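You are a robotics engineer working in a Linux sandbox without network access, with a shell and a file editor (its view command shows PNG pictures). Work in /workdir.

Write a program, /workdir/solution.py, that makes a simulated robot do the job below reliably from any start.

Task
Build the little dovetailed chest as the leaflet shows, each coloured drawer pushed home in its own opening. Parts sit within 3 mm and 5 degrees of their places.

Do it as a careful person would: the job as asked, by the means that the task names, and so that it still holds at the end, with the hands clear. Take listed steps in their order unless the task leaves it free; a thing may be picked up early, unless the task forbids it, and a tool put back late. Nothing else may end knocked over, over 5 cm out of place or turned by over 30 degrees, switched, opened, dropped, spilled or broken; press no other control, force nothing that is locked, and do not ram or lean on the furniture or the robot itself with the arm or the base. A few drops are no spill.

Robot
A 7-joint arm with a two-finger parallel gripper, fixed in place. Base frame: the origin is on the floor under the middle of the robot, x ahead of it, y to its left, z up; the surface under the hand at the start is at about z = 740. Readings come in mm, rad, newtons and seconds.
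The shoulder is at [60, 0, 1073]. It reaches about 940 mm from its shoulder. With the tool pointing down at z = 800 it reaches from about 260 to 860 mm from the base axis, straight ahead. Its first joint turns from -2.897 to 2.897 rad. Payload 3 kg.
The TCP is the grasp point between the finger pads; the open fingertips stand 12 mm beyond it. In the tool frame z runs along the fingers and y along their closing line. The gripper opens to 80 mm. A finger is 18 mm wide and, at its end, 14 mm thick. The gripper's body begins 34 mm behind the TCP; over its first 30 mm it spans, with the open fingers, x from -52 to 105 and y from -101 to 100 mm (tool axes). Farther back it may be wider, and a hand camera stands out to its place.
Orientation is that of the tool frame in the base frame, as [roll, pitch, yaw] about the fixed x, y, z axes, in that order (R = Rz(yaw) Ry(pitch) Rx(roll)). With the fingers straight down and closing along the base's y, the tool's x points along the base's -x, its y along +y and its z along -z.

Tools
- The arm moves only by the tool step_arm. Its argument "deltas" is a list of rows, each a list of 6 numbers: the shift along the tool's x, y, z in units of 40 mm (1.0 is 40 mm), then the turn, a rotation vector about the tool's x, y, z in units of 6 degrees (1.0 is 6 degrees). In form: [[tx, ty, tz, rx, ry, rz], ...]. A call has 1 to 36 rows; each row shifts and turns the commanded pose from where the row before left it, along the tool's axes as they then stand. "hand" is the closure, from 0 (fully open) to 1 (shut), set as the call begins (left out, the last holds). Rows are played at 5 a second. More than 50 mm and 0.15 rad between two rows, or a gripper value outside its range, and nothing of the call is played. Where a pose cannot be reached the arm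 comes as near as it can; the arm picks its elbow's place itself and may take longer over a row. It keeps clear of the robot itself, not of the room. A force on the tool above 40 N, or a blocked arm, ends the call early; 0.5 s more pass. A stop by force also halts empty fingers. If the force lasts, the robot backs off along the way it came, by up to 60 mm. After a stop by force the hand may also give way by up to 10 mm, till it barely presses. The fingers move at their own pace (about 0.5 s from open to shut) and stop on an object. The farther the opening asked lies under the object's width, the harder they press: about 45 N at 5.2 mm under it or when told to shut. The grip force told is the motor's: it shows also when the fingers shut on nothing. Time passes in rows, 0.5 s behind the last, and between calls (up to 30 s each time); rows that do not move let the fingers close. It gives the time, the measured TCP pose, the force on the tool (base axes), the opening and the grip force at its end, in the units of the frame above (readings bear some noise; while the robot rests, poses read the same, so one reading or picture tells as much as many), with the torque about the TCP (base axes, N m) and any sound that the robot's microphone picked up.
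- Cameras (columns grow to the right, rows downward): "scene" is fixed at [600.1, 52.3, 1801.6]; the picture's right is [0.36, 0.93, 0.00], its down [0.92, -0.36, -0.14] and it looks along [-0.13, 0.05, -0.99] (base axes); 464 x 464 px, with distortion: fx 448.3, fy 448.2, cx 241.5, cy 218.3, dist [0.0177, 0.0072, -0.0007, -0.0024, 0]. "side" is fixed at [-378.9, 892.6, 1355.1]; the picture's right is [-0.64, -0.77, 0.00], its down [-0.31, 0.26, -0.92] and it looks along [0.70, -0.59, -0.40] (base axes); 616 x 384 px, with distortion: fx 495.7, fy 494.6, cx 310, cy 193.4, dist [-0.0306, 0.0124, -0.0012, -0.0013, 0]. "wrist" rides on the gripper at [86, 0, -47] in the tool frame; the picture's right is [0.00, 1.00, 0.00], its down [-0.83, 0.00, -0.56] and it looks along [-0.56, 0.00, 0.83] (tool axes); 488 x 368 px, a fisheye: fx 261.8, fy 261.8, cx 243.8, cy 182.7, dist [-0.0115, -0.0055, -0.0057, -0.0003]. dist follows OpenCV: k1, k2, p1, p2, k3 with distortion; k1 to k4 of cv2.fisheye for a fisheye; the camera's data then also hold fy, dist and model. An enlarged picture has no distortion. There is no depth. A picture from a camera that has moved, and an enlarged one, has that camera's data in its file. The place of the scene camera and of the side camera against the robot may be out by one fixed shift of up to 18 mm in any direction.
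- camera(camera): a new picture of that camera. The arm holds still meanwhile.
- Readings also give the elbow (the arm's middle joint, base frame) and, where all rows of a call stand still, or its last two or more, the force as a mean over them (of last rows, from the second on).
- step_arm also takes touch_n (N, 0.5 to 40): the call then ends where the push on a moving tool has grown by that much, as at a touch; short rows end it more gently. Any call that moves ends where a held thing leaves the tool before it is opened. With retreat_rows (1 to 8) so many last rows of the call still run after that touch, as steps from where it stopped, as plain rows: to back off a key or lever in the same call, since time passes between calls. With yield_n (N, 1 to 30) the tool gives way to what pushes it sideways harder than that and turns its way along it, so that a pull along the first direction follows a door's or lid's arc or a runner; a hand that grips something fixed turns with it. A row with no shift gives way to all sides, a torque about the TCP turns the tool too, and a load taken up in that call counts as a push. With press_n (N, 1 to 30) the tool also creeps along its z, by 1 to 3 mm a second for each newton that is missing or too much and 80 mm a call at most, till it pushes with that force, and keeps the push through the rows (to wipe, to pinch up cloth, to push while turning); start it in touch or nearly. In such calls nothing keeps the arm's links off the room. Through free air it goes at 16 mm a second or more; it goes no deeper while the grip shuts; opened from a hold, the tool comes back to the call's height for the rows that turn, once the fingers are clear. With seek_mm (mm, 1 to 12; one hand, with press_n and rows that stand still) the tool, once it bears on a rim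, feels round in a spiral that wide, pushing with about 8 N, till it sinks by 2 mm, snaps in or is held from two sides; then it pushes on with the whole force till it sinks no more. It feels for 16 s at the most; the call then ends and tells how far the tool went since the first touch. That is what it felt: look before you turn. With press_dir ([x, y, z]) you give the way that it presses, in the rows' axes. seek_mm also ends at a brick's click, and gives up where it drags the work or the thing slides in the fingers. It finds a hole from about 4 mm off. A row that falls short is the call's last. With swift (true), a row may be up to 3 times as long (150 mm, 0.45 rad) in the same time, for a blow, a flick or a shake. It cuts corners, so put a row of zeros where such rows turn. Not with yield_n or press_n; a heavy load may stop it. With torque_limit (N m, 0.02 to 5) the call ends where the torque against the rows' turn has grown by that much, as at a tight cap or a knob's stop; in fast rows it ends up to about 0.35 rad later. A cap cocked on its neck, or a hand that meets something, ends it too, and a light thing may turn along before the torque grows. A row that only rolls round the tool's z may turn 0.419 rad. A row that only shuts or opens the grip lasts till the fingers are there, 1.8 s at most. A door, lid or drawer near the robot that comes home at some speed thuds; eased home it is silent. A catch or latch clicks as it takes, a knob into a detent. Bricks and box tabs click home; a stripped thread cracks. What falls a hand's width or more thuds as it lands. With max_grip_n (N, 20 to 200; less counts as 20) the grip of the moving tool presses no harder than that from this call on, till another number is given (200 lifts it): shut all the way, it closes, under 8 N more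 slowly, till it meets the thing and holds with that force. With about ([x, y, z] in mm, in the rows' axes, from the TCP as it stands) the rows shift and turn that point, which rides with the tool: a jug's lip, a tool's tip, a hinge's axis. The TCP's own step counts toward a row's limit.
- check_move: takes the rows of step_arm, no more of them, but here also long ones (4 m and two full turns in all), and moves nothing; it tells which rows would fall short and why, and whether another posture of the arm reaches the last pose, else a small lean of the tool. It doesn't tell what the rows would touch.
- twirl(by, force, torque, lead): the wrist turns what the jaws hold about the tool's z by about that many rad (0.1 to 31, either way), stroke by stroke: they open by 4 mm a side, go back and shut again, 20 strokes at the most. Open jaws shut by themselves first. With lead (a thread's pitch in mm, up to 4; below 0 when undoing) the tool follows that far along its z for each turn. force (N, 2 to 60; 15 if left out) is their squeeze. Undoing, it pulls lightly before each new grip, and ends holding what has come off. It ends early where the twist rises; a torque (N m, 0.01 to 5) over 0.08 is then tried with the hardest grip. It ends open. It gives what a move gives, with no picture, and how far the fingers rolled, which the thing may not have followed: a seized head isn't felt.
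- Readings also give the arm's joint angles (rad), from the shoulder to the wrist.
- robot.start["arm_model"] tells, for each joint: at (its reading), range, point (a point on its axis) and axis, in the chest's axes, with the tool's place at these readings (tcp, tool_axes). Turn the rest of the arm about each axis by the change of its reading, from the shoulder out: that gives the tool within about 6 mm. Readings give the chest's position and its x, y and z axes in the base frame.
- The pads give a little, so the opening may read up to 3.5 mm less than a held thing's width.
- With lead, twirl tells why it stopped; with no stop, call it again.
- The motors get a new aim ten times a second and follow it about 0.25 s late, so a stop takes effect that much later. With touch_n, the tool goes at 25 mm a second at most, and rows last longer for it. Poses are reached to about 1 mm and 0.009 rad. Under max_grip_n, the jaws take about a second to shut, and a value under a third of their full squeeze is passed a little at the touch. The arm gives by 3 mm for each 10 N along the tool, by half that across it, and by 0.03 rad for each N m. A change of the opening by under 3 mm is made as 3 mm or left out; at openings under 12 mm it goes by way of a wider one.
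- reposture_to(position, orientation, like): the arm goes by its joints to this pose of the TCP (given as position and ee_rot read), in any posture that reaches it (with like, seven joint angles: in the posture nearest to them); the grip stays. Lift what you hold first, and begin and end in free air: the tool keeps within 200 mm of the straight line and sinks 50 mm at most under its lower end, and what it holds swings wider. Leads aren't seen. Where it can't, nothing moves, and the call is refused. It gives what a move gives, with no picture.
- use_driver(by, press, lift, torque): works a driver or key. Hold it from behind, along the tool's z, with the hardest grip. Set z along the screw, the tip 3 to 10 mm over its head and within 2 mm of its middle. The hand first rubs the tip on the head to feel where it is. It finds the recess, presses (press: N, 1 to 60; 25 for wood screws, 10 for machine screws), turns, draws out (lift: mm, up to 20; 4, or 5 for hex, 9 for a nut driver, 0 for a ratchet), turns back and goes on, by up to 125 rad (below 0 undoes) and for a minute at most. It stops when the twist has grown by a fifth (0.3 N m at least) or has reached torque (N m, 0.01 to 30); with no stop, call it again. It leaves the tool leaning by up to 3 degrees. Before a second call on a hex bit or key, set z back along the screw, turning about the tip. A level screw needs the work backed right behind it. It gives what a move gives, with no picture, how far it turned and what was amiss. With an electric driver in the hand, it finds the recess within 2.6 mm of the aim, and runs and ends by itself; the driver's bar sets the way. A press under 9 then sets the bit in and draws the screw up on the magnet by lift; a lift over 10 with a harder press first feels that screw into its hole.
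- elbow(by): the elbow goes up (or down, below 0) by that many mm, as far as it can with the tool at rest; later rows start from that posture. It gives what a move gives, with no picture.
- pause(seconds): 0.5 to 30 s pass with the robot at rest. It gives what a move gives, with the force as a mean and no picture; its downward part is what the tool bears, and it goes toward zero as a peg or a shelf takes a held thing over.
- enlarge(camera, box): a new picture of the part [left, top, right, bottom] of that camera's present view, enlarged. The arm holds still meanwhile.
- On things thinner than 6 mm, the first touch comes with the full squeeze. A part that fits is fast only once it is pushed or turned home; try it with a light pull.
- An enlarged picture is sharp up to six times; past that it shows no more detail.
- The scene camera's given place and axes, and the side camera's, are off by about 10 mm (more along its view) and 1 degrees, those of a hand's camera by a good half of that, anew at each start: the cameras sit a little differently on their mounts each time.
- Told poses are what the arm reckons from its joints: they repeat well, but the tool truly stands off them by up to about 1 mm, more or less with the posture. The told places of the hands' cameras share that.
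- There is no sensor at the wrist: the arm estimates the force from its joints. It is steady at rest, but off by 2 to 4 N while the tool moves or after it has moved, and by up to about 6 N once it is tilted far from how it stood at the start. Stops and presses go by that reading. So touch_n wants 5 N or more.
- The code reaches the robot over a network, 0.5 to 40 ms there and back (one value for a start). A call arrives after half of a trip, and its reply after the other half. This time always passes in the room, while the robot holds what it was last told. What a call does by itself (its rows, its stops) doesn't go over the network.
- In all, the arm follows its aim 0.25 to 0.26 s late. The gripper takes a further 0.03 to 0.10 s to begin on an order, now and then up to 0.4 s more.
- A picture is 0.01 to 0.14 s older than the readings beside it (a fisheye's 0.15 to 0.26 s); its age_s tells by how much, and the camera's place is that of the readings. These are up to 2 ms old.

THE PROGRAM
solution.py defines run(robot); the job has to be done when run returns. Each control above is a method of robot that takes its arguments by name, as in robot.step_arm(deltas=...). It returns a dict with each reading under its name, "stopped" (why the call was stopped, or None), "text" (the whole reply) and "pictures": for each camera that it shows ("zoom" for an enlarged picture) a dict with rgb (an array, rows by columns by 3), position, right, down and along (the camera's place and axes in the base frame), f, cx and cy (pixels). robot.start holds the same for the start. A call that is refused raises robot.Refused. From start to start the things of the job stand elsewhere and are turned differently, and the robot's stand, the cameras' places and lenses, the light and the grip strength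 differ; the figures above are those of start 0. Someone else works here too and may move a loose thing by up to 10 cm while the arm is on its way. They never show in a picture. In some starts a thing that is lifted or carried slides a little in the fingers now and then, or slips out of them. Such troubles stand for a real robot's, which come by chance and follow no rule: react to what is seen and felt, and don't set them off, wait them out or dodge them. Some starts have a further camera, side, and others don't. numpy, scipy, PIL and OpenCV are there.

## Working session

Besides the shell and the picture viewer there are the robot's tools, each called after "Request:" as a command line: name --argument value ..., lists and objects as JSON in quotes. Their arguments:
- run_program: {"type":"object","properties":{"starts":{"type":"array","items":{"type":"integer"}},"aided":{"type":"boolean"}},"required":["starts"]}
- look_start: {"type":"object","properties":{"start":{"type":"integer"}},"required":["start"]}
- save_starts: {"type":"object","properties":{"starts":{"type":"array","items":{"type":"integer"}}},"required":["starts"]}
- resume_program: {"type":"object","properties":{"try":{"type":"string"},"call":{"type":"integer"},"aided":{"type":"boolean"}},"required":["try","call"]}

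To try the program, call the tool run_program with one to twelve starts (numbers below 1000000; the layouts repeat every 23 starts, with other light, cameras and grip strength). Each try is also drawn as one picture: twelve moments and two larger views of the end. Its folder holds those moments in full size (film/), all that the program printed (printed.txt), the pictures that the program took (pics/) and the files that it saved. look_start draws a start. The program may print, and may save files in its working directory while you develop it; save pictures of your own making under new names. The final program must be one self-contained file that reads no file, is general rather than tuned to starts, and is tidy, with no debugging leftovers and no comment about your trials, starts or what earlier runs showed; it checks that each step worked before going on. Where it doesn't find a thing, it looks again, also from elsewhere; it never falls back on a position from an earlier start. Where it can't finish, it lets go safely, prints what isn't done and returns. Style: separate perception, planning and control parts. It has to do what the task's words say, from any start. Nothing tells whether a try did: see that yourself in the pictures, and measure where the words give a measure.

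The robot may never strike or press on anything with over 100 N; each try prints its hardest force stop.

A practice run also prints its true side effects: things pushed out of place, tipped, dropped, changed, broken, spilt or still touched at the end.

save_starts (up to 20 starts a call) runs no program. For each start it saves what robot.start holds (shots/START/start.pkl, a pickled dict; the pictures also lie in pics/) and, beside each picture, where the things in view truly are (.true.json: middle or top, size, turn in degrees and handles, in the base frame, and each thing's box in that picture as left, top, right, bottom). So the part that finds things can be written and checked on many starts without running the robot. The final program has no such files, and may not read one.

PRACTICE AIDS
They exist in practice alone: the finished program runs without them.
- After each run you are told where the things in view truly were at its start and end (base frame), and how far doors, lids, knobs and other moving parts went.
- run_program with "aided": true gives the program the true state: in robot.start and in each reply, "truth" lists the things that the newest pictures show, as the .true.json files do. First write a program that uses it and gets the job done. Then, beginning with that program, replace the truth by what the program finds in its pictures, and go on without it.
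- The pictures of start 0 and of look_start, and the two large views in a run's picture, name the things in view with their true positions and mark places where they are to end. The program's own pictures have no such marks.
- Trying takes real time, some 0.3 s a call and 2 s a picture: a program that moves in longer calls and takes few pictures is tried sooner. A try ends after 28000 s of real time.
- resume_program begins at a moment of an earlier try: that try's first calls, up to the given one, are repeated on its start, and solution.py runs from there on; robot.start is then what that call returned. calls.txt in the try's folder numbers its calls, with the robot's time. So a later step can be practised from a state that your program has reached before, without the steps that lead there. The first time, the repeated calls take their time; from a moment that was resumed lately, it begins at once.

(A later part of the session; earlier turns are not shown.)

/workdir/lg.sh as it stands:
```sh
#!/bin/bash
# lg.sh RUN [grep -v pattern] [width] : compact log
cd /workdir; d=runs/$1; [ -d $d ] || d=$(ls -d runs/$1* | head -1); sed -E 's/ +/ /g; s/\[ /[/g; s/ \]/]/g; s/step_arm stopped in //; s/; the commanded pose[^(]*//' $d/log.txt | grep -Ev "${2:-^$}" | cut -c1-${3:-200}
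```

Request:
run_program --starts '[0,3]'

```text
start 0: the program ran to its end; ended at 946 s after 397 calls; force stops 0; side effects: none; picture: runs/026_start0/film.png
truly, at the start (base frame, mm): chest base middle [590.0, 64.0, 753.0], turned 150.0 degrees; chest side middle [592.0, 469.0, 803.0], turned 76.0 degrees; chest side middle [576.0, 407.0, 803.0], turned -104.0 degrees; chest back panel middle [491.0, 444.0, 791.0], turned -104.0 degrees; chest divider middle [376.0, 349.0, 772.0], turned -104.0 degrees; chest shelf middle [386.0, 478.0, 772.0], turned 25.0 degrees; chest top middle [564.0, 293.0, 768.0], turned -90.0 degrees; red brad drawer middle [617.0, -244.0, 769.0], turned 167.0 degrees; yellow brad drawer middle [449.0, -117.0, 769.0], turned 22.0 degrees; blue brad drawer middle [463.0, -297.0, 766.0], turned -112.0 degrees; green brad drawer middle [601.0, -120.0, 769.0], turned -175.0 degrees; drawer board middle [499.0, -184.0, 745.0], turned -100.0 degrees; carcase board middle [482.0, 400.0, 751.0], turned -104.0 degrees; chest leaflet middle [827.0, 134.0, 873.0], turned -88.0 degrees
truly, at the end (base frame, mm): chest base middle [590.0, 64.0, 753.0], turned 150.0 degrees; chest side middle [648.0, 31.0, 806.0], turned -30.0 degrees; chest side middle [533.0, 97.0, 806.0], turned 150.0 degrees; chest back panel middle [655.0, 209.0, 743.0], turned -169.0 degrees; chest divider middle [376.0, 349.0, 772.0], turned -104.0 degrees; chest shelf middle [386.0, 478.0, 772.0], turned 25.0 degrees; chest top middle [564.0, 293.0, 768.0], turned -90.0 degrees; red brad drawer middle [617.0, -244.0, 769.0], turned 167.0 degrees; yellow brad drawer middle [449.0, -117.0, 769.0], turned 22.0 degrees; blue brad drawer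 middle [463.0, -297.0, 766.0], turned -112.0 degrees; green brad drawer middle [601.0, -120.0, 769.0], turned -175.0 degrees; chest leaflet middle [827.0, 134.0, 873.0], turned -88.0 degrees; carcase board middle [482.0, 400.0, 751.0], turned -104.0 degrees
<run_path>.Trouble: the back cannot be gripped

start 3: the program ran to its end; ended at 662 s after 349 calls; force stops 0; side effects: chest back is still touched; picture: runs/026_start3/film.png
truly, at the start (base frame, mm): chest base middle [333.0, 447.0, 753.0], turned 150.0 degrees; chest side middle [112.0, 749.0, 803.0], turned 139.0 degrees; chest side middle [160.0, 707.0, 803.0], turned -41.0 degrees; chest back panel middle [89.0, 647.0, 791.0], turned -41.0 degrees; chest divider middle [123.0, 502.0, 772.0], turned -41.0 degrees; chest shelf middle [-7.0, 576.0, 772.0], turned 179.0 degrees; chest top middle [253.0, 650.0, 768.0], turned 165.0 degrees; red brad drawer middle [643.0, 279.0, 769.0], turned 72.0 degrees; yellow brad drawer middle [440.0, 243.0, 769.0], turned -128.0 degrees; blue brad drawer middle [467.0, 112.0, 769.0], turned -49.0 degrees; green brad drawer middle [484.0, 354.0, 769.0], turned -160.0 degrees; drawer board middle [514.0, 248.0, 745.0], turned -48.0 degrees
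truly, at the end (base frame, mm): chest base middle [304.0, 446.0, 753.0], turned 164.0 degrees; chest side middle [367.0, 427.0, 806.0], turned -16.0 degrees; chest side middle [240.0, 464.0, 806.0], turned 164.0 degrees; chest back panel middle [223.0, 478.0, 1286.0], turned -65.0 degrees; chest divider middle [140.0, 485.0, 757.0], turned 133.0 degrees; chest shelf middle [-7.0, 576.0, 772.0], turned 179.0 degrees; chest top middle [253.0, 650.0, 768.0], turned 165.0 degrees; red brad drawer middle [643.0, 279.0, 769.0], turned 72.0 degrees; yellow brad drawer middle [440.0, 243.0, 769.0], turned -128.0 degrees; blue brad drawer middle [467.0, 112.0, 769.0], turned -49.0 degrees; green brad drawer middle [484.0, 354.0, 769.0], turned -160.0 degrees
<run_path>.Trouble: the arm finds no way
```

```bash
cd /workdir && X='watch|line up|slide|probe|entered|paint|calib|inspect|find|gone|checkpoint|check chest'; ./lg.sh 026_start0 "$X" 150 | awk '/INJECT/{f=1} f' | head -42; echo; ./lg.sh 026_start3 "$X" 150 | awk '/INJECT/{f=1} f' | head -62
```

```text
[61 144s] INJECT right side (575.50 322.30 894.40) 0.00
[61 148s] STOPPED step_arm injected drop (-0.50 0.80 -1.30)
[61 148s] TROUBLE the part has slipped out of the fingers
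[77 188s] candidates right side ((0.63 0.60) (0.47 0.40) (0.58 0.58) (0.07 0.06))
[79 201s] locate right side (0.85) 94.51 [630.44 297.19 761.86 61.91 80.08 -87.8]
[82 211s] locate right side (0.84 0.79) 185.08 [630.54 297.36 761.75 61.93 80.22 -87.87]
[84 214s] locate left side (0.81) 77.31 [592.56 468.41 802.59 -141.88 -110.69 -0.36]
[86 221s] locate left side (0.80 0.90) 97.02 [592.59 468.39 802.4 -141.9 -110.71 -0.24]
[86 221s] grasp left side 0.00 [0. -0. -26.] 0.00
[90 237s] hover left side 0.84 (0.12 0.01)
[93 240s] grip left side 12.00 [-0.6 0.5 0.5]
[115 260s] site cost inf
[115 260s] site None
[117 264s] locate right side (0.78) 79.17 [630.46 297.87 761.4 62.05 80.3 -87.8]
[119 269s] locate right side (0.78 0.84) 178.04 [630.16 297.67 761.52 61.84 80.22 -87.84]
[119 269s] stage right side 62 [-10.06 0. 54.5] 46.44 [674.91 210.76 791.7 0. 0. 119.94]
[123 284s] hover right side 0.84 (0.10 0.13)
[126 288s] grip right side 60.70 [0. 0.7 0.3]
[129 296s] set down 0.87 [0.11 0.04 -0.02 0.15 0.04 -0.26]
[132 301s] landed [-1.7 -0.5 1.5] [0.56 0.1 -0.07 -0.2 -0.04 -0.24]
[136 306s] locate right side (0.80) 85.37 [675.32 210.16 791.39 -0.01 -0.06 120.32]
[138 312s] locate right side (0.80 0.79) 94.98 [675.32 210.15 791.22 -0.08 0.04 120.37]
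[138 312s] grasp right side 0.00 [0. 0. 26.] 0.00
[141 316s] hover right side 0.80 (0.14 0.04)
[144 319s] grip right side 12.00 [-0.9 1.9 -0.3]
[169 340s] locate back (0.81) inf [490.98 443.25 790.32 -0.02 -0.1 75.75]
[169 340s] grasp back 0.00 [0. 0. 26.] 0.00
[172 344s] hover back 0.85 (0.71 0.06)
[175 347s] grip back 6.00 [-0.1 0.8 -0.5]
[179 348s] INJECT back (578.10 210.60 885.60) 0.00
[179 352s] STOPPED step_arm injected drop (-1.10 -0.50 -0.20)
[179 352s] TROUBLE the part has slipped out of the fingers
[194 388s] candidates back ((0.44 0.43) (0.39 0.39) (0.48 0.45) (0.15 0.12))
[196 410s] locate back (0.25) inf [732.82 185.63 800.98 2.34 6.89 -87.21]
[198 412s] locate back (0.32) inf [735.33 222.2 780.77 23.43 -16.75 94.35]
[200 414s] locate back (0.26) inf [732.51 213.85 802.95 29.61 -12.43 90.11]
[210 429s] candidates back ((0.52 0.51))
[212 446s] locate back (0.68) inf [761.77 270.58 746.25 66.53 68.01 66.67]
[214 454s] locate back (0.72 0.51) inf [765.88 266.36 742.03 68.26 71.5 72.52]
[216 460s] locate back (0.73) inf [765.54 264.93 743.62 66.8 69.39 72.46]
[216 460s] TROUBLE the back cannot be gripped
[227 487s] locate back (0.67) inf [767.98 263.7 741.44 64.93 68.44 67.9]

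[60 142s] INJECT right side (163.70 702.10 869.90) 0.00
[60 144s] STOPPED step_arm injected drop (-0.20 0.10 -0.30)
[60 144s] TROUBLE the part has slipped out of the fingers
[74 174s] candidates right side ((0.61 0.49) (0.44 0.44) (0.60 0.57) (0.08 0.08))
[76 188s] locate right side (0.80) 71.76 [159.38 708.05 802.6 0.15 -0.14 -40.65]
[78 194s] locate right side (0.80 0.77) 67.85 [159.38 707.93 802.62 0.07 -0.02 -40.76]
[80 197s] locate right side (0.81) 7.31 [159.57 707.9 802.87 0.09 0.1 -40.77]
[82 201s] locate right side (0.77 0.77) 71.77 [159.66 707.61 802.88 0. -0.01 -40.73]
[82 201s] grasp right side 0.00 [0. 0. 26.] 0.00
[85 206s] hover right side 0.81 (0.06 0.02)
[88 210s] grip right side 12.00 [-0.5 -1.7 0.8]
[109 231s] site cost 0.85
[109 231s] site [303.77 446.69 752.9 -0.06 0.04 164.82]
[109 231s] move chest 8 8
[115 244s] grip right side 12.00 [-0.9 -0.3 1.3]
[121 252s] locate left side (0.81) 10.68 [111.86 748.87 802.46 -62.58 -168.69 0.12]
[123 260s] locate left side (0.81 0.80) 89.18 [111.75 749.19 802.7 -62.42 -168.75 -0.07]
[123 260s] grasp left side 0.00 [0. -0. -26.] 0.00
[126 266s] hover left side 0.75 (0.14 0.07)
[129 269s] grip left side 12.00 [0.1 0. -0.2]
[154 295s] locate back (0.85) inf [89.11 647.96 790.63 0.03 -0.08 139.33]
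[154 295s] grasp back 0.00 [0. 0. 26.] 0.00
[157 298s] hover back 0.85 (0.55 0.06)
[160 302s] grip back 6.00 [-1.6 -1.3 0.6]
[164 303s] INJECT back (209.90 542.10 946.80) 0.00
[164 306s] STOPPED step_arm injected drop (-0.30 -0.90 0.10)
[164 306s] TROUBLE the part has slipped out of the fingers
[178 333s] candidates back ((0.54 0.54) (0.53 0.39) (0.63 0.60) (0.12 0.12))
[180 354s] locate back (0.81) inf [169.04 553.55 759.68 81.59 -6.15 -7.01]
[182 361s] locate back (0.81 0.71) inf [168.51 553.26 759.8 81.53 -6.12 -7.06]
[188 377s] candidates divider ((0.84 0.77) (0.69 0.63) (0.86 0.84) (0.04 0.04))
[190 392s] locate divider (0.76) 16.26 [139.85 485.69 757.2 -93.2 41.7 104.14]
[192 396s] locate divider (0.80 0.85) 31.40 [139.84 485.5 757.03 39.01 90.63 -35.98]
[194 399s] locate back (0.87) inf [168.42 553.56 759.85 81.59 -6.16 -7.]
[196 407s] locate back (0.86 0.94) inf [168.58 553.4 759.85 81.45 -6.07 -7.]
[196 407s] stage back 79.60 [45. 14.68 0.] 37.83 [651.28 428.82 743. 62.21 79.3 79.3]
[200 422s] hover back 0.91 (0.22 0.06)
[204 426s] grip back 78.20 [0.7 -1.1 -0.5]
[208 439s] set down 0.80 [-0.21 -0.06 -0.01 0.29 0.16 -0.37]
[211 443s] landed [-0.5 -0.3 3.3] [-0.03 0.64 0.39 -0.27 -0.25 0.09]
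[216 450s] locate back (0.82) inf [651.82 429.44 742.73 62.29 79.12 79.21]
[218 455s] locate back (0.82 0.91) inf [651.54 429.52 742.9 62.39 79.15 79.22]
[218 455s] stage back 79.60 [0. 13.06 -0.] 45.00 [321.28 698.82 804.6 -118.58 16.9 118.58]
[222 466s] hover back 0.94 (0.15 0.04)
[227 471s] grip back 78.50 [-0.8 0. 2.]
[230 480s] set down 0.84 [0.28 0.02 0.18 0.3 0.14 -0.29]
[232 483s] STOPPED row 3: the arm was blocked (forearm on something outside)(1.20 -0.80 0.70)
[232 483s] landed [1.2 -0.8 0.7] [-28.61 1.16 -18.62 0.4 -1.09 -0.17]
[237 492s] locate back (0.36) inf [317.33 704.63 838.23 -117.92 30.54 128.76]
[239 498s] locate back (0.35 0.18) inf [313.49 694.49 838.15 -113.01 30.94 119.56]
[239 498s] TROUBLE the back is not where it was
[254 539s] candidates back ((0.40 0.37) (0.33 0.30) (0.42 0.40) (0.00 0.00))
[256 557s] locate back (0.94) inf [328.16 744.06 791.68 99.31 -93.32 -101.73]
[259 567s] locate back (0.92 0.81) inf [327.84 743.86 791.62 99.27 -93.41 -101.63]
[261 569s] locate back (0.81) inf [327.74 743.65 791.06 99.31 -93.59 -101.46]
[263 574s] locate back (0.82 0.78) inf [327.82 743.86 791.28 99.27 -93.58 -101.48]
[263 574s] stage back 79.60 [0. 13.18 0.] 16.19 [171.34 578.81 815.6 -100.02 42.71 100.02]
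[266 580s] hover back 0.90 (0.40 0.17)
[278 590s] grip back 78.20 [-0.6 0.5 1.7]
[279 591s] fell short True (233.12 53.37) [1.33 1.19 -0.09 0.79 -0.2 1.24 0.41]
[281 596s] fell short True (321.20 86.90) [1.19 -0.19 0.04 2.1 0.01 1.23 -0.79]
[283 598s] fell short True (321.11 86.90) [1.19 -0.18 0.04 2.1 0.01 1.23 -0.79]
```

```bash
cd /workdir && ls && wc -l src/* && cat build.sh && ls runs | tail -20
```

```text
__pycache__
bak
build.sh
dev
lg.sh
mont.py
pics
resume.sh
runs
shots
solution.py
src
start0
tr.py
v
xlib.py
   111 src/a_geometry.py
   281 src/b_models.py
   171 src/c_views.py
   265 src/d_search.py
   312 src/e_eye.py
    74 src/g_kinematics.py
   583 src/h_planning.py
   119 src/k_control.py
   279 src/m_scout.py
   471 src/p_job.py
  2666 total
#!/bin/bash
# build.sh [dev files...]  -> solution.py
cd /workdir; cat src/[a-s]_*.py "$@" > solution.py; python3 -m py_compile solution.py
022_start2
022_start3
022_start4
023_start10
023_start11
023_start12
023_start13
023_start14
023_start15
023_start16
023_start5
023_start6
023_start7
023_start8
023_start9
024_start1
024_start10
025_start10
026_start0
026_start3
```

```bash
cd /workdir && cat src/p_job.py
```

```text
# ======================================================================================
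# The job
# ======================================================================================

NEAR = 2.5
PROBE = 3.0
PUSH_PROBE = 7.0
# Where, across its way, a part is tried in turn at the mouth of its joint.
HOPS = ((0, 0), (0, 0), (0.7, 0), (-0.7, 0), (0, 0.7), (0, -0.7), (0, 0))
# How far from its place a part may seem and count as home.
HOME = 1.5
PATIENCE = 10


class Handler:
    """Picks parts up and sets them down."""

    def __init__(self, mover, eye, scout, world):
        self.mover, self.eye, self.scout, self.world = mover, eye, scout, world
        self.arm, self.planner = mover.arm, mover.planner
        self.grasp = None

    def held_grasp(self):
        """The grasp as it is now, with any slide in the fingers."""
        return replace(self.grasp, tool=inv(self.world.load.pose))

    def grip(self, body, grasp, view):
        """Close the fingers on the body from the place of the view; gives its pose in them."""
        arm, tool = self.arm, view.told(body.pose @ grasp.tool)
        arm.reach([backed(tool, 24)], step=24)
        if grasp.tight:
            arm.line_up(backed(tool, 14), np.array([[0, -40, 12.0], [0, 40, 12.0]]), tool[:3, :3].T * [[1], [5], [1]])
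        arm.reach([tool], step=6, touch_n=10)
        arm.clasp()
        log("grip", body.name, arm.gap, arm.force)  #dev
        self.grasp = grasp
        if not grasp.width - 5.5 < arm.gap < grasp.width + 1.5:
            self.let_go()
            raise Trouble(f"the fingers missed the {body.name}")
        # Closing lines the part up with the pads, but does not move it along them.
        return untwist(twist(inv(arm.pose) @ tool) * [1, 0, 1, 0, 1, 0]) @ inv(grasp.tool)

    def let_go(self, body=None):
        """Open the fingers and leave; upwards, where they open too little to be sure not to brush the body."""
        arm = self.arm
        arm.fingers(self.grasp.opening)
        if self.grasp.tight and body is not None:
            arm.glide([lifted(arm.pose, max(0.0, extent(body)[:, 2].max() + 20 - arm.pose[2, 3]))], step=6)
        arm.glide([backed(arm.pose)], step=15, rest=2)

    def pick(self, body, grasp, views):
        world = self.world
        self.planner.shunned.add(grasp)
        self.arm.fingers(grasp.opening)
        self.mover.travel(backed(body.pose @ grasp.tool))
        view, others, before = self.eye.look(extent(body)), world.others(body), body.pose
        fit_edges([*views, view], [body], others)
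        share = support(body, [view], others)
        log("hover", body.name, share, gap_between(before, body.pose))  #dev
        show("hover " + body.name, [view], [body])  #dev
        if share < CHANCE:
            world.set_loose(body, before)
            raise Trouble(f"the {body.name} does not look as it did")
        if grasp.low:
            world.set_loose(body, settled(body.shape, body.pose))
        world.set_held(body, self.grip(body, grasp, view))
        self.planner.shunned.clear()
        self.arm.reach([lifted(self.arm.pose, 30)], step=10)

    def set_down(self, pose):
        """Stand the held part on the bench at this pose."""
        arm, body = self.arm, self.world.load
        self.mover.travel(lifted(pose @ inv(body.pose), STANDOFF))
        view = self.eye.look(moved(arm.pose @ body.pose, body.shape.corners))
        share = follow_load([view], self.eye, self.world, may_slide=True)
        log("set down", share, six(body.parent.local))  #dev
        show("setdown", [view], [body])  #dev
        tool = pose @ inv(body.pose)
        arm.reach([lifted(tool, STANDOFF)], step=10)
        if arm.glide([lifted(tool, 5)], step=10, touch_n=12):
            arm.relearn_aim()
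            arm.glide([lifted(tool, -1.5)], step=2, rest=1, touch_n=12)
        log("landed", arm.force, six(inv(tool) @ arm.pose))  #dev
        self.world.set_loose(body, arm.pose @ body.pose)
        self.let_go(body)

    def find(self, body):
        views = self.scout.locate(body)
        if not views:
            raise Trouble(f"the {body.name} is not where it was")
        return views

    def fetch(self, body):
        """Pick the part up so that it can be fitted, first turning it over or freeing it if need be.

        Gives False, with empty fingers, if the part proves to be in its joint already.
        """
        world, planner = self.world, self.planner
        for _ in range(7):
            views = self.find(body)
            local = in_joint(body.name, inv(world["base"].pose) @ body.pose, -2)
            if local is not None:
                world.set_seated(body)
                body.local = local
                return False
            world.set_loose(body, settled(body.shape, body.pose) if tilt_of(body.pose) > 45 else body.pose)
            if grasp := planner.grasp_for(body, self.arm.joints):
                log("grasp", body.name, grasp.cost, grasp.tool[:3, 3], tilt_of(grasp.tool))  #dev
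                self.pick(body, grasp, views)
                return True
            if staging := planner.staging_for(body):
                part, (grasp, pose) = body, staging
            elif clearing := planner.clearing_for(body):
                part, grasp, pose = clearing
                views = self.find(part)
            else:
                break
            log("stage", part.name, grasp.width, grasp.tool[:3, 3], tilt_of(part.pose @ grasp.tool), six(pose))  #dev
            self.pick(part, grasp, views)
            self.set_down(pose)
        planner.shunned.clear()
        raise Trouble(f"the {body.name} cannot be gripped")

    def put_away(self):
        """Draw the held part out of its joint, if it is there, and set it down on the bench."""
        arm, body, base = self.arm, self.world.load, self.world["base"].pose
        joint, seat = JOINTS[body.shape], PARTS[body.name][1]
        local = in_joint(body.name, inv(base) @ arm.pose @ body.pose, STANDOFF)
        if local is not None:
            distance = joint.depth + STANDOFF - joint.distance_out(local, seat)
            arm.nudge(-distance * base[:3, :3] @ joint.way, step=4.0)
        arm.glide([lifted(arm.pose, 20)], step=10, rest=2)
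        for stance, _, _ in stages_of(body.name):
            grasp = self.held_grasp()
            if has_room(stance, grasp, (), 6.0):
                if parking := self.planner.parking_for(body, [grasp], stance, [base[:3, 3]]):
                    return self.set_down(parking[1])
        raise Trouble(f"there is no place to set the {body.name} down")

    def empty_hand(self):
        """After a trouble: end with the fingers open and clear of everything."""
        arm, world = self.arm, self.world
        with suppress(Trouble):
            arm.glide([], rest=2)
        if world.load and not arm.has_dropped:
            self.put_away()
            return
        if world.load:
            world.forget(world.load, arm.pose @ world.load.pose)
        if arm.held_width and not arm.has_dropped:
            self.let_go()
        else:
            arm.held_width = 0.0
            arm.glide([backed(arm.pose, 30)], step=15)
        self.mover.rise(200)
        arm.fingers(80)


class Fitter:
    """Puts parts into the chest, and moves the chest to where there is room for that."""

    def __init__(self, handler):
        self.handler, self.arm, self.mover, self.planner = handler, handler.arm, handler.mover, handler.planner
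        self.eye, self.scout, self.world = handler.eye, handler.scout, handler.world

    # ---------------------------------------------------------------- watching

    def watch_chest(self, close_up=None, pushes=(), may_slide=False):
        """Look at the chest and the held part from where the hand is, and correct their poses."""
        world, load = self.world, self.world.load
        points = [extent(part) for part in world.chest]
        points += [moved(self.arm.pose @ load.pose, load.shape.corners)] if load else []
        views = [self.eye.look(np.vstack(points), 8)]
        if close_up is not None:
            views.append(self.eye.look(close_up, 12))
            views[1].tool = views[0].tool
        if load:
            follow_load(views, self.eye, world, may_slide)
        held = support(load, views, world.others()) if load else 0  #dev
        share = follow_chest(views, self.eye, world, pushes)
        log("watch", share, held, six(world["base"].pose)[[0, 1, 2, 5]], six(load.parent.local) if load else "")  #dev
        show("watch", views, world.chest + ([load] if load else []))  #dev
        if share < 0.42:
            raise Trouble("the chest does not look as it should")
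        for part in world.chest[1:]:
            if part.name not in DRAWERS:
                part.prior = blend(PARTS[part.name][1], part.local, 0.6)
        return views

    def aim(self, pushes=(), may_slide=False):
        """Look at the held part and at the mouth of its joint."""
        body, base = self.world.load, self.world["base"]
        joint, seat = JOINTS[body.shape], PARTS[body.name][1]
        mouth = moved(base.pose @ joint.out(joint.depth), seat[:3, 3] + joint.tips)
        corners = moved(self.arm.pose @ body.pose, body.shape.corners)
        return self.watch_chest(np.vstack([mouth, corners]), pushes, may_slide)[0]

    def pushed_poses(self, body, distance):
        """Where the chest may be after a push on this part's place by up to this distance."""
        x = PARTS[body.name][1][0, 3]
        return [self.world["base"].pose @ about((x, -46, 0), shift(0, part * distance) @ rz(part * turn))
                for part in (0.5, 1.0) for turn in {0.0, distance * x / 70}]

    def tool_for(self, view, out, aside=(0, 0, 0)):
        """The tool pose that holds the part `out` mm from home, and so far aside."""
        body = self.world.load
        place = frame(aside) @ JOINTS[body.shape].out(out) @ seat_of(body.name, self.world)
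        return view.told(self.world["base"].pose @ place @ inv(body.pose))

    def still_out(self, view):
        """How far each of the held part's leading tips is from home."""
        body = self.world.load
        joint, seat = JOINTS[body.shape], PARTS[body.name][1]
        tips = seat[:3, 3] + joint.tips
        return (tips - moved(inv(self.world["base"].pose) @ view.pose_of(body) @ inv(seat), tips)) @ joint.way

    # ---------------------------------------------------------------- inserting

    def approach(self):
        """Carry the held part to just before its joint."""
        world, body = self.world, self.world.load
        joint, seat = JOINTS[body.shape], PARTS[body.name][1]
        self.mover.travel(world["base"].pose @ joint.out(joint.depth + STANDOFF) @ seat @ inv(body.pose))
        view = self.aim(may_slide=True)
        self.check_grasp()
        self.arm.reach([self.tool_for(view, joint.depth + STANDOFF)], step=10)
        self.arm.reach([self.tool_for(view, joint.depth + 2 * NEAR)], step=10, touch_n=12)

    def check_grasp(self):
        """Make sure that a part that has slid in the fingers can still be fitted as it is held."""
        world, handler = self.world, self.handler
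        grasp = handler.held_grasp()
        if max(gap_between(grasp.tool, handler.grasp.tool)) > 3:
            log("slid", six(inv(handler.grasp.tool) @ grasp.tool))  #dev
            if not self.planner.can_insert(world.load.name, grasp, world["base"].pose, world.others(*world.chest)):
                raise Trouble(f"the {world.load.name} has slid in the fingers")
            handler.grasp = grasp

    def enter(self):
        """Bring the held part's leading edge into its joint."""
        arm, body = self.arm, self.world.load
        joint, seat = JOINTS[body.shape], PARTS[body.name][1]
        probe = PROBE if joint.way == DOWN else PUSH_PROBE
        for hop in HOPS:
            view = self.aim(may_slide=True)
            self.check_grasp()
            axes = self.world["base"].pose[:3, :3]
            way, tips = axes @ joint.way, moved(body.pose @ inv(seat), seat[:3, 3] + joint.tips)
            goal = self.tool_for(view, joint.depth + NEAR, (*hop, 0) if joint.way == DOWN else (hop[0], 0, hop[1]))
            arm.line_up(goal, tips, (axes / np.where(joint.way, 1.0, 0.3)).T)
            start, aim = arm.pose, arm.aim
            arm.nudge((NEAR + probe) * way, step=1.5, rest=2)
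            short = NEAR + probe - (arm.pose - start)[:3, 3] @ way
            log("probe", hop, short, ((moved(arm.pose, tips) - moved(goal, tips)) @ axes).ravel(), arm.force @ axes)  #dev
            # Feeling round would turn the long back panel in the fingers.
            if joint.way == DOWN and short > 1.4 and body.shape is not BACK:
                arm.glide([], rest=3, press_n=8, seek_mm=2.5, press_dir=(way @ arm.pose[:3, :3]).tolist())
            view = self.aim(self.pushed_poses(body, probe) if joint.way == INWARD else ())
            log("entered", joint.depth - self.still_out(view))  #dev
            if self.still_out(view).max() < joint.depth - probe / 2:
                return view
            arm.glide([frame(-NEAR * way) @ aim], step=4.0)
        raise Trouble(f"the {body.name} does not go in")

    def slide_home(self, view):
        """Move the entered part on as far as the hand can take it, and let go of it."""
        arm, world, body = self.arm, self.world, self.world.load
        joint, pressed = JOINTS[body.shape], False
        short = release_gap(body.name, self.handler.grasp) or 0.0
        for _ in range(8):
            left = self.still_out(view).mean() - short
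            log("slide", left, arm.force)  #dev
            if left < (2.5 if pressed else 0.3):
                world.set_seated(body)
                body.local = joint.out(short) @ body.local
                self.handler.let_go()
                return
            pressed = left < 40
            stroke = left + 1.2 if pressed else 35
            # The joint guides the part, so the view may only correct its way a little.
            straight = frame(stroke * world["base"].pose[:3, :3] @ joint.way) @ arm.pose
            goal = self.tool_for(view, short + left - stroke)
            excess = max(np.divide(gap_between(straight, goal), (1.2, 0.8)))
            arrived = arm.glide([blend(straight, goal, 1 / max(excess, 1))], step=4.0, rest=2, touch_n=12)
            view = self.aim(may_slide=not arrived)
        raise Trouble(f"the {body.name} does not go home")

    def inspect(self, body, pushes=()):
        """Look at a part that sits in the chest; gives how far it is from home."""
        world, joint, seat = self.world, JOINTS[body.shape], PARTS[body.name][1]
        along = abs(np.array(joint.way))
        body.expect(body.local, np.add(SEATED, np.r_[2.0 * along, 1.0 * (1 - along)]))
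        views = self.watch_chest(extent(body), pushes)
        out = joint.distance_out(body.local, seat)
        log("inspect", body.name, six(inv(seat) @ body.local))  #dev
        body.expect(body.local if out > HOME else seat, SEATED)
        if is_gone(body, views, world.chest):
            raise Trouble(f"the {body.name} is not in its place")
        return out

    def settle(self, body):
        """Make sure that a part that is in its joint is all the way home."""
        out = self.inspect(body)
        for _ in range(4):
            if out < HOME:
                return
            if body.shape is DRAWER:
                self.push_drawer(body)
            else:
                self.regrip(body)
            self.scout.face_chest()
            out = self.inspect(body, pushes=self.pushed_poses(body, 2.0))
        raise Trouble(f"the {body.name} is not home")

    def regrip(self, body):
        """Take hold of a part that is not all the way in, and move it on."""
        grasp = self.planner.grasp_for(body, self.arm.joints)
        if grasp is None:
            raise Trouble(f"the {body.name} cannot be gripped")
        self.arm.fingers(grasp.opening)
        self.mover.travel(backed(body.pose @ grasp.tool))
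        self.world.set_held(body, self.handler.grip(body, grasp, self.watch_chest()[0]))
        self.slide_home(self.aim())

    def push_drawer(self, body):
        """Push a drawer in by its knob."""
        world, arm = self.world, self.arm
        base, seat = world["base"].pose, PARTS[body.name][1]
        tool = self.planner.push_for(body.name, base, world.others(*world.chest))
        if tool is None:
            raise Trouble(f"the {body.name} drawer cannot be reached")
        arm.fingers(0)
        self.mover.travel(base @ shift(0, body.local[1, 3] - seat[1, 3] - 10, 0) @ tool)
        arm.glide([base @ shift(0, 1.8, 0) @ tool], step=4.0, rest=1, touch_n=15)
        log("pushed", arm.force, six(inv(base @ tool) @ arm.pose))  #dev
        reached = inv(base) @ arm.pose
        body.local = shift(0, min(0.0, (reached - tool)[1, 3]), 0) @ seat
        arm.glide([base @ shift(0, -25, 0) @ reached, base @ shift(0, -45, 30) @ reached], step=20)
        arm.fingers(80)

    # ---------------------------------------------------------------- moving the chest

    def handle_for(self, way):
        """A part of the chest, and the grasp of it that takes the chest along most of the way."""
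        world, planner, obstacles = self.world, self.planner, self.world.others(*self.world.chest)
        handle = world["top"] if world["top"] in world.chest else world.chest[1]
        best, count = None, 0
        for grasp in grasps_of(handle.shape):
            if count < len(way) and grasp.cost <= 2 and planner.can_pick(handle, grasp, world.others(handle)):
                reached = planner.run_length([pose @ handle.local @ grasp.tool for pose in way], grasp.opening, obstacles)
                best, count = (grasp, reached) if reached > count else (best, count)
        if count < min(2, len(way)):
            raise Trouble("the chest cannot be moved")
        return handle, best, count

    def move_chest(self, way):
        """Slide the chest along the bench by a part that sits in it."""
        world, arm, base = self.world, self.arm, self.world["base"]
        while way:
            handle, grasp, count = self.handle_for(way)
            log("move chest", len(way), count)  #dev
            arm.fingers(grasp.opening)
            self.mover.travel(backed(handle.pose @ grasp.tool))
            self.handler.grip(handle, grasp, self.watch_chest()[0])
            hold = inv(base.pose) @ arm.pose
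            try:
                arm.glide([lifted(pose @ hold, 0.8) for pose in way[:count]], step=20, rest=2)
            finally:
                world.set_loose(base, on_bench(BASE, arm.pose @ inv(hold)))
            self.handler.let_go()
            self.watch_chest(pushes=[base.pose])
            way = way[count - 1:] if count < len(way) else []


class Builder:
    """Fits the parts in the leaflet's order, and starts a step afresh when it goes wrong."""

    def __init__(self, robot):
        self.arm, self.world = Arm(robot), World()
        self.planner = Planner(Kinematics(robot.start), self.world)
        self.eye = Eye(robot, self.arm)
        self.mover = Mover(self.arm, self.planner)
        self.scout = Scout(robot, self.mover, self.eye, self.world)
        self.handler = Handler(self.mover, self.eye, self.scout, self.world)
        self.fitter = Fitter(self.handler)
        self.done, self.sited = {"base"}, False

    def still_to_do(self):
        return [name for name in PARTS if name not in self.done]

    def next_parts(self):
        """The parts still to do; of the two sides, the one that is easier to fit comes first."""
        world, todo = self.world, self.still_to_do()
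        if len(world.chest) == 1:
            grasps = [self.planner.grasp_for(world[name], self.arm.joints) for name in todo[:2]]
            if grasps[0] is None or (grasps[1] is not None and grasps[1].cost < grasps[0].cost):
                todo[:2] = todo[1::-1]
        return sorted(todo, key=lambda name: world[name] not in world.chest)

    def make_room(self, todo):
        """Once the chest has a side to hold it by, move it to where the parts can be fitted."""
        if len(self.world.chest) > 1 and not (self.sited and self.planner.can_fit_here(todo[0])):
            way = self.planner.way_to_site(todo)
            log("site", way and six(way[-1]))  #dev
            self.fitter.move_chest(way)
            self.sited = True

    def fit_next(self):
        world, fitter = self.world, self.fitter
        self.scout.find_missing()
        todo = self.next_parts()
        body = world[todo[0]]
        if body not in world.chest:
            self.make_room(todo)
            if body.name in ("shelf", "red"):
                self.scout.check_chest()
            if self.handler.fetch(body):
                fitter.approach()
                fitter.slide_home(fitter.enter())
            else:
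                self.scout.face_chest()
        else:
            self.scout.face_chest()
        fitter.settle(body)
        self.done.add(body.name)

    def review(self):
        """Look the chest over; what has left it or come out of it is to be done again."""
        self.scout.check_chest()
        self.done &= {part.name for part in self.world.chest}

    def build(self):
        troubles, shaken = Counter(), False
        if not self.world.bodies:
            self.scout.survey()
        while todo := self.still_to_do():
            checkpoint(self)  #dev
            try:
                if shaken:
                    self.handler.empty_hand()
                    self.review()
                shaken = False
                self.fit_next()
                if not self.still_to_do():
                    self.review()
            except Trouble as trouble:
                log("TROUBLE", trouble)  #dev
                shaken, troubles[todo[0]] = True, troubles[todo[0]] + 1
                if troubles[todo[0]] > PATIENCE:
                    raise

    def finish(self):
        """End with empty, open fingers, high over the bench."""
        for _ in range(3):
            with suppress(Trouble):
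                self.handler.empty_hand()
                break
        with suppress(Trouble):
            self.mover.rise(250)


def run(robot):
    builder = Builder(robot)
    try:
        builder.build()
        print("The chest is built and its drawers are home.")
    except Trouble as trouble:
        print(f"Gave up: {trouble}. Not done: {', '.join(builder.still_to_do()) or 'the last check'}.")
    builder.finish()
```

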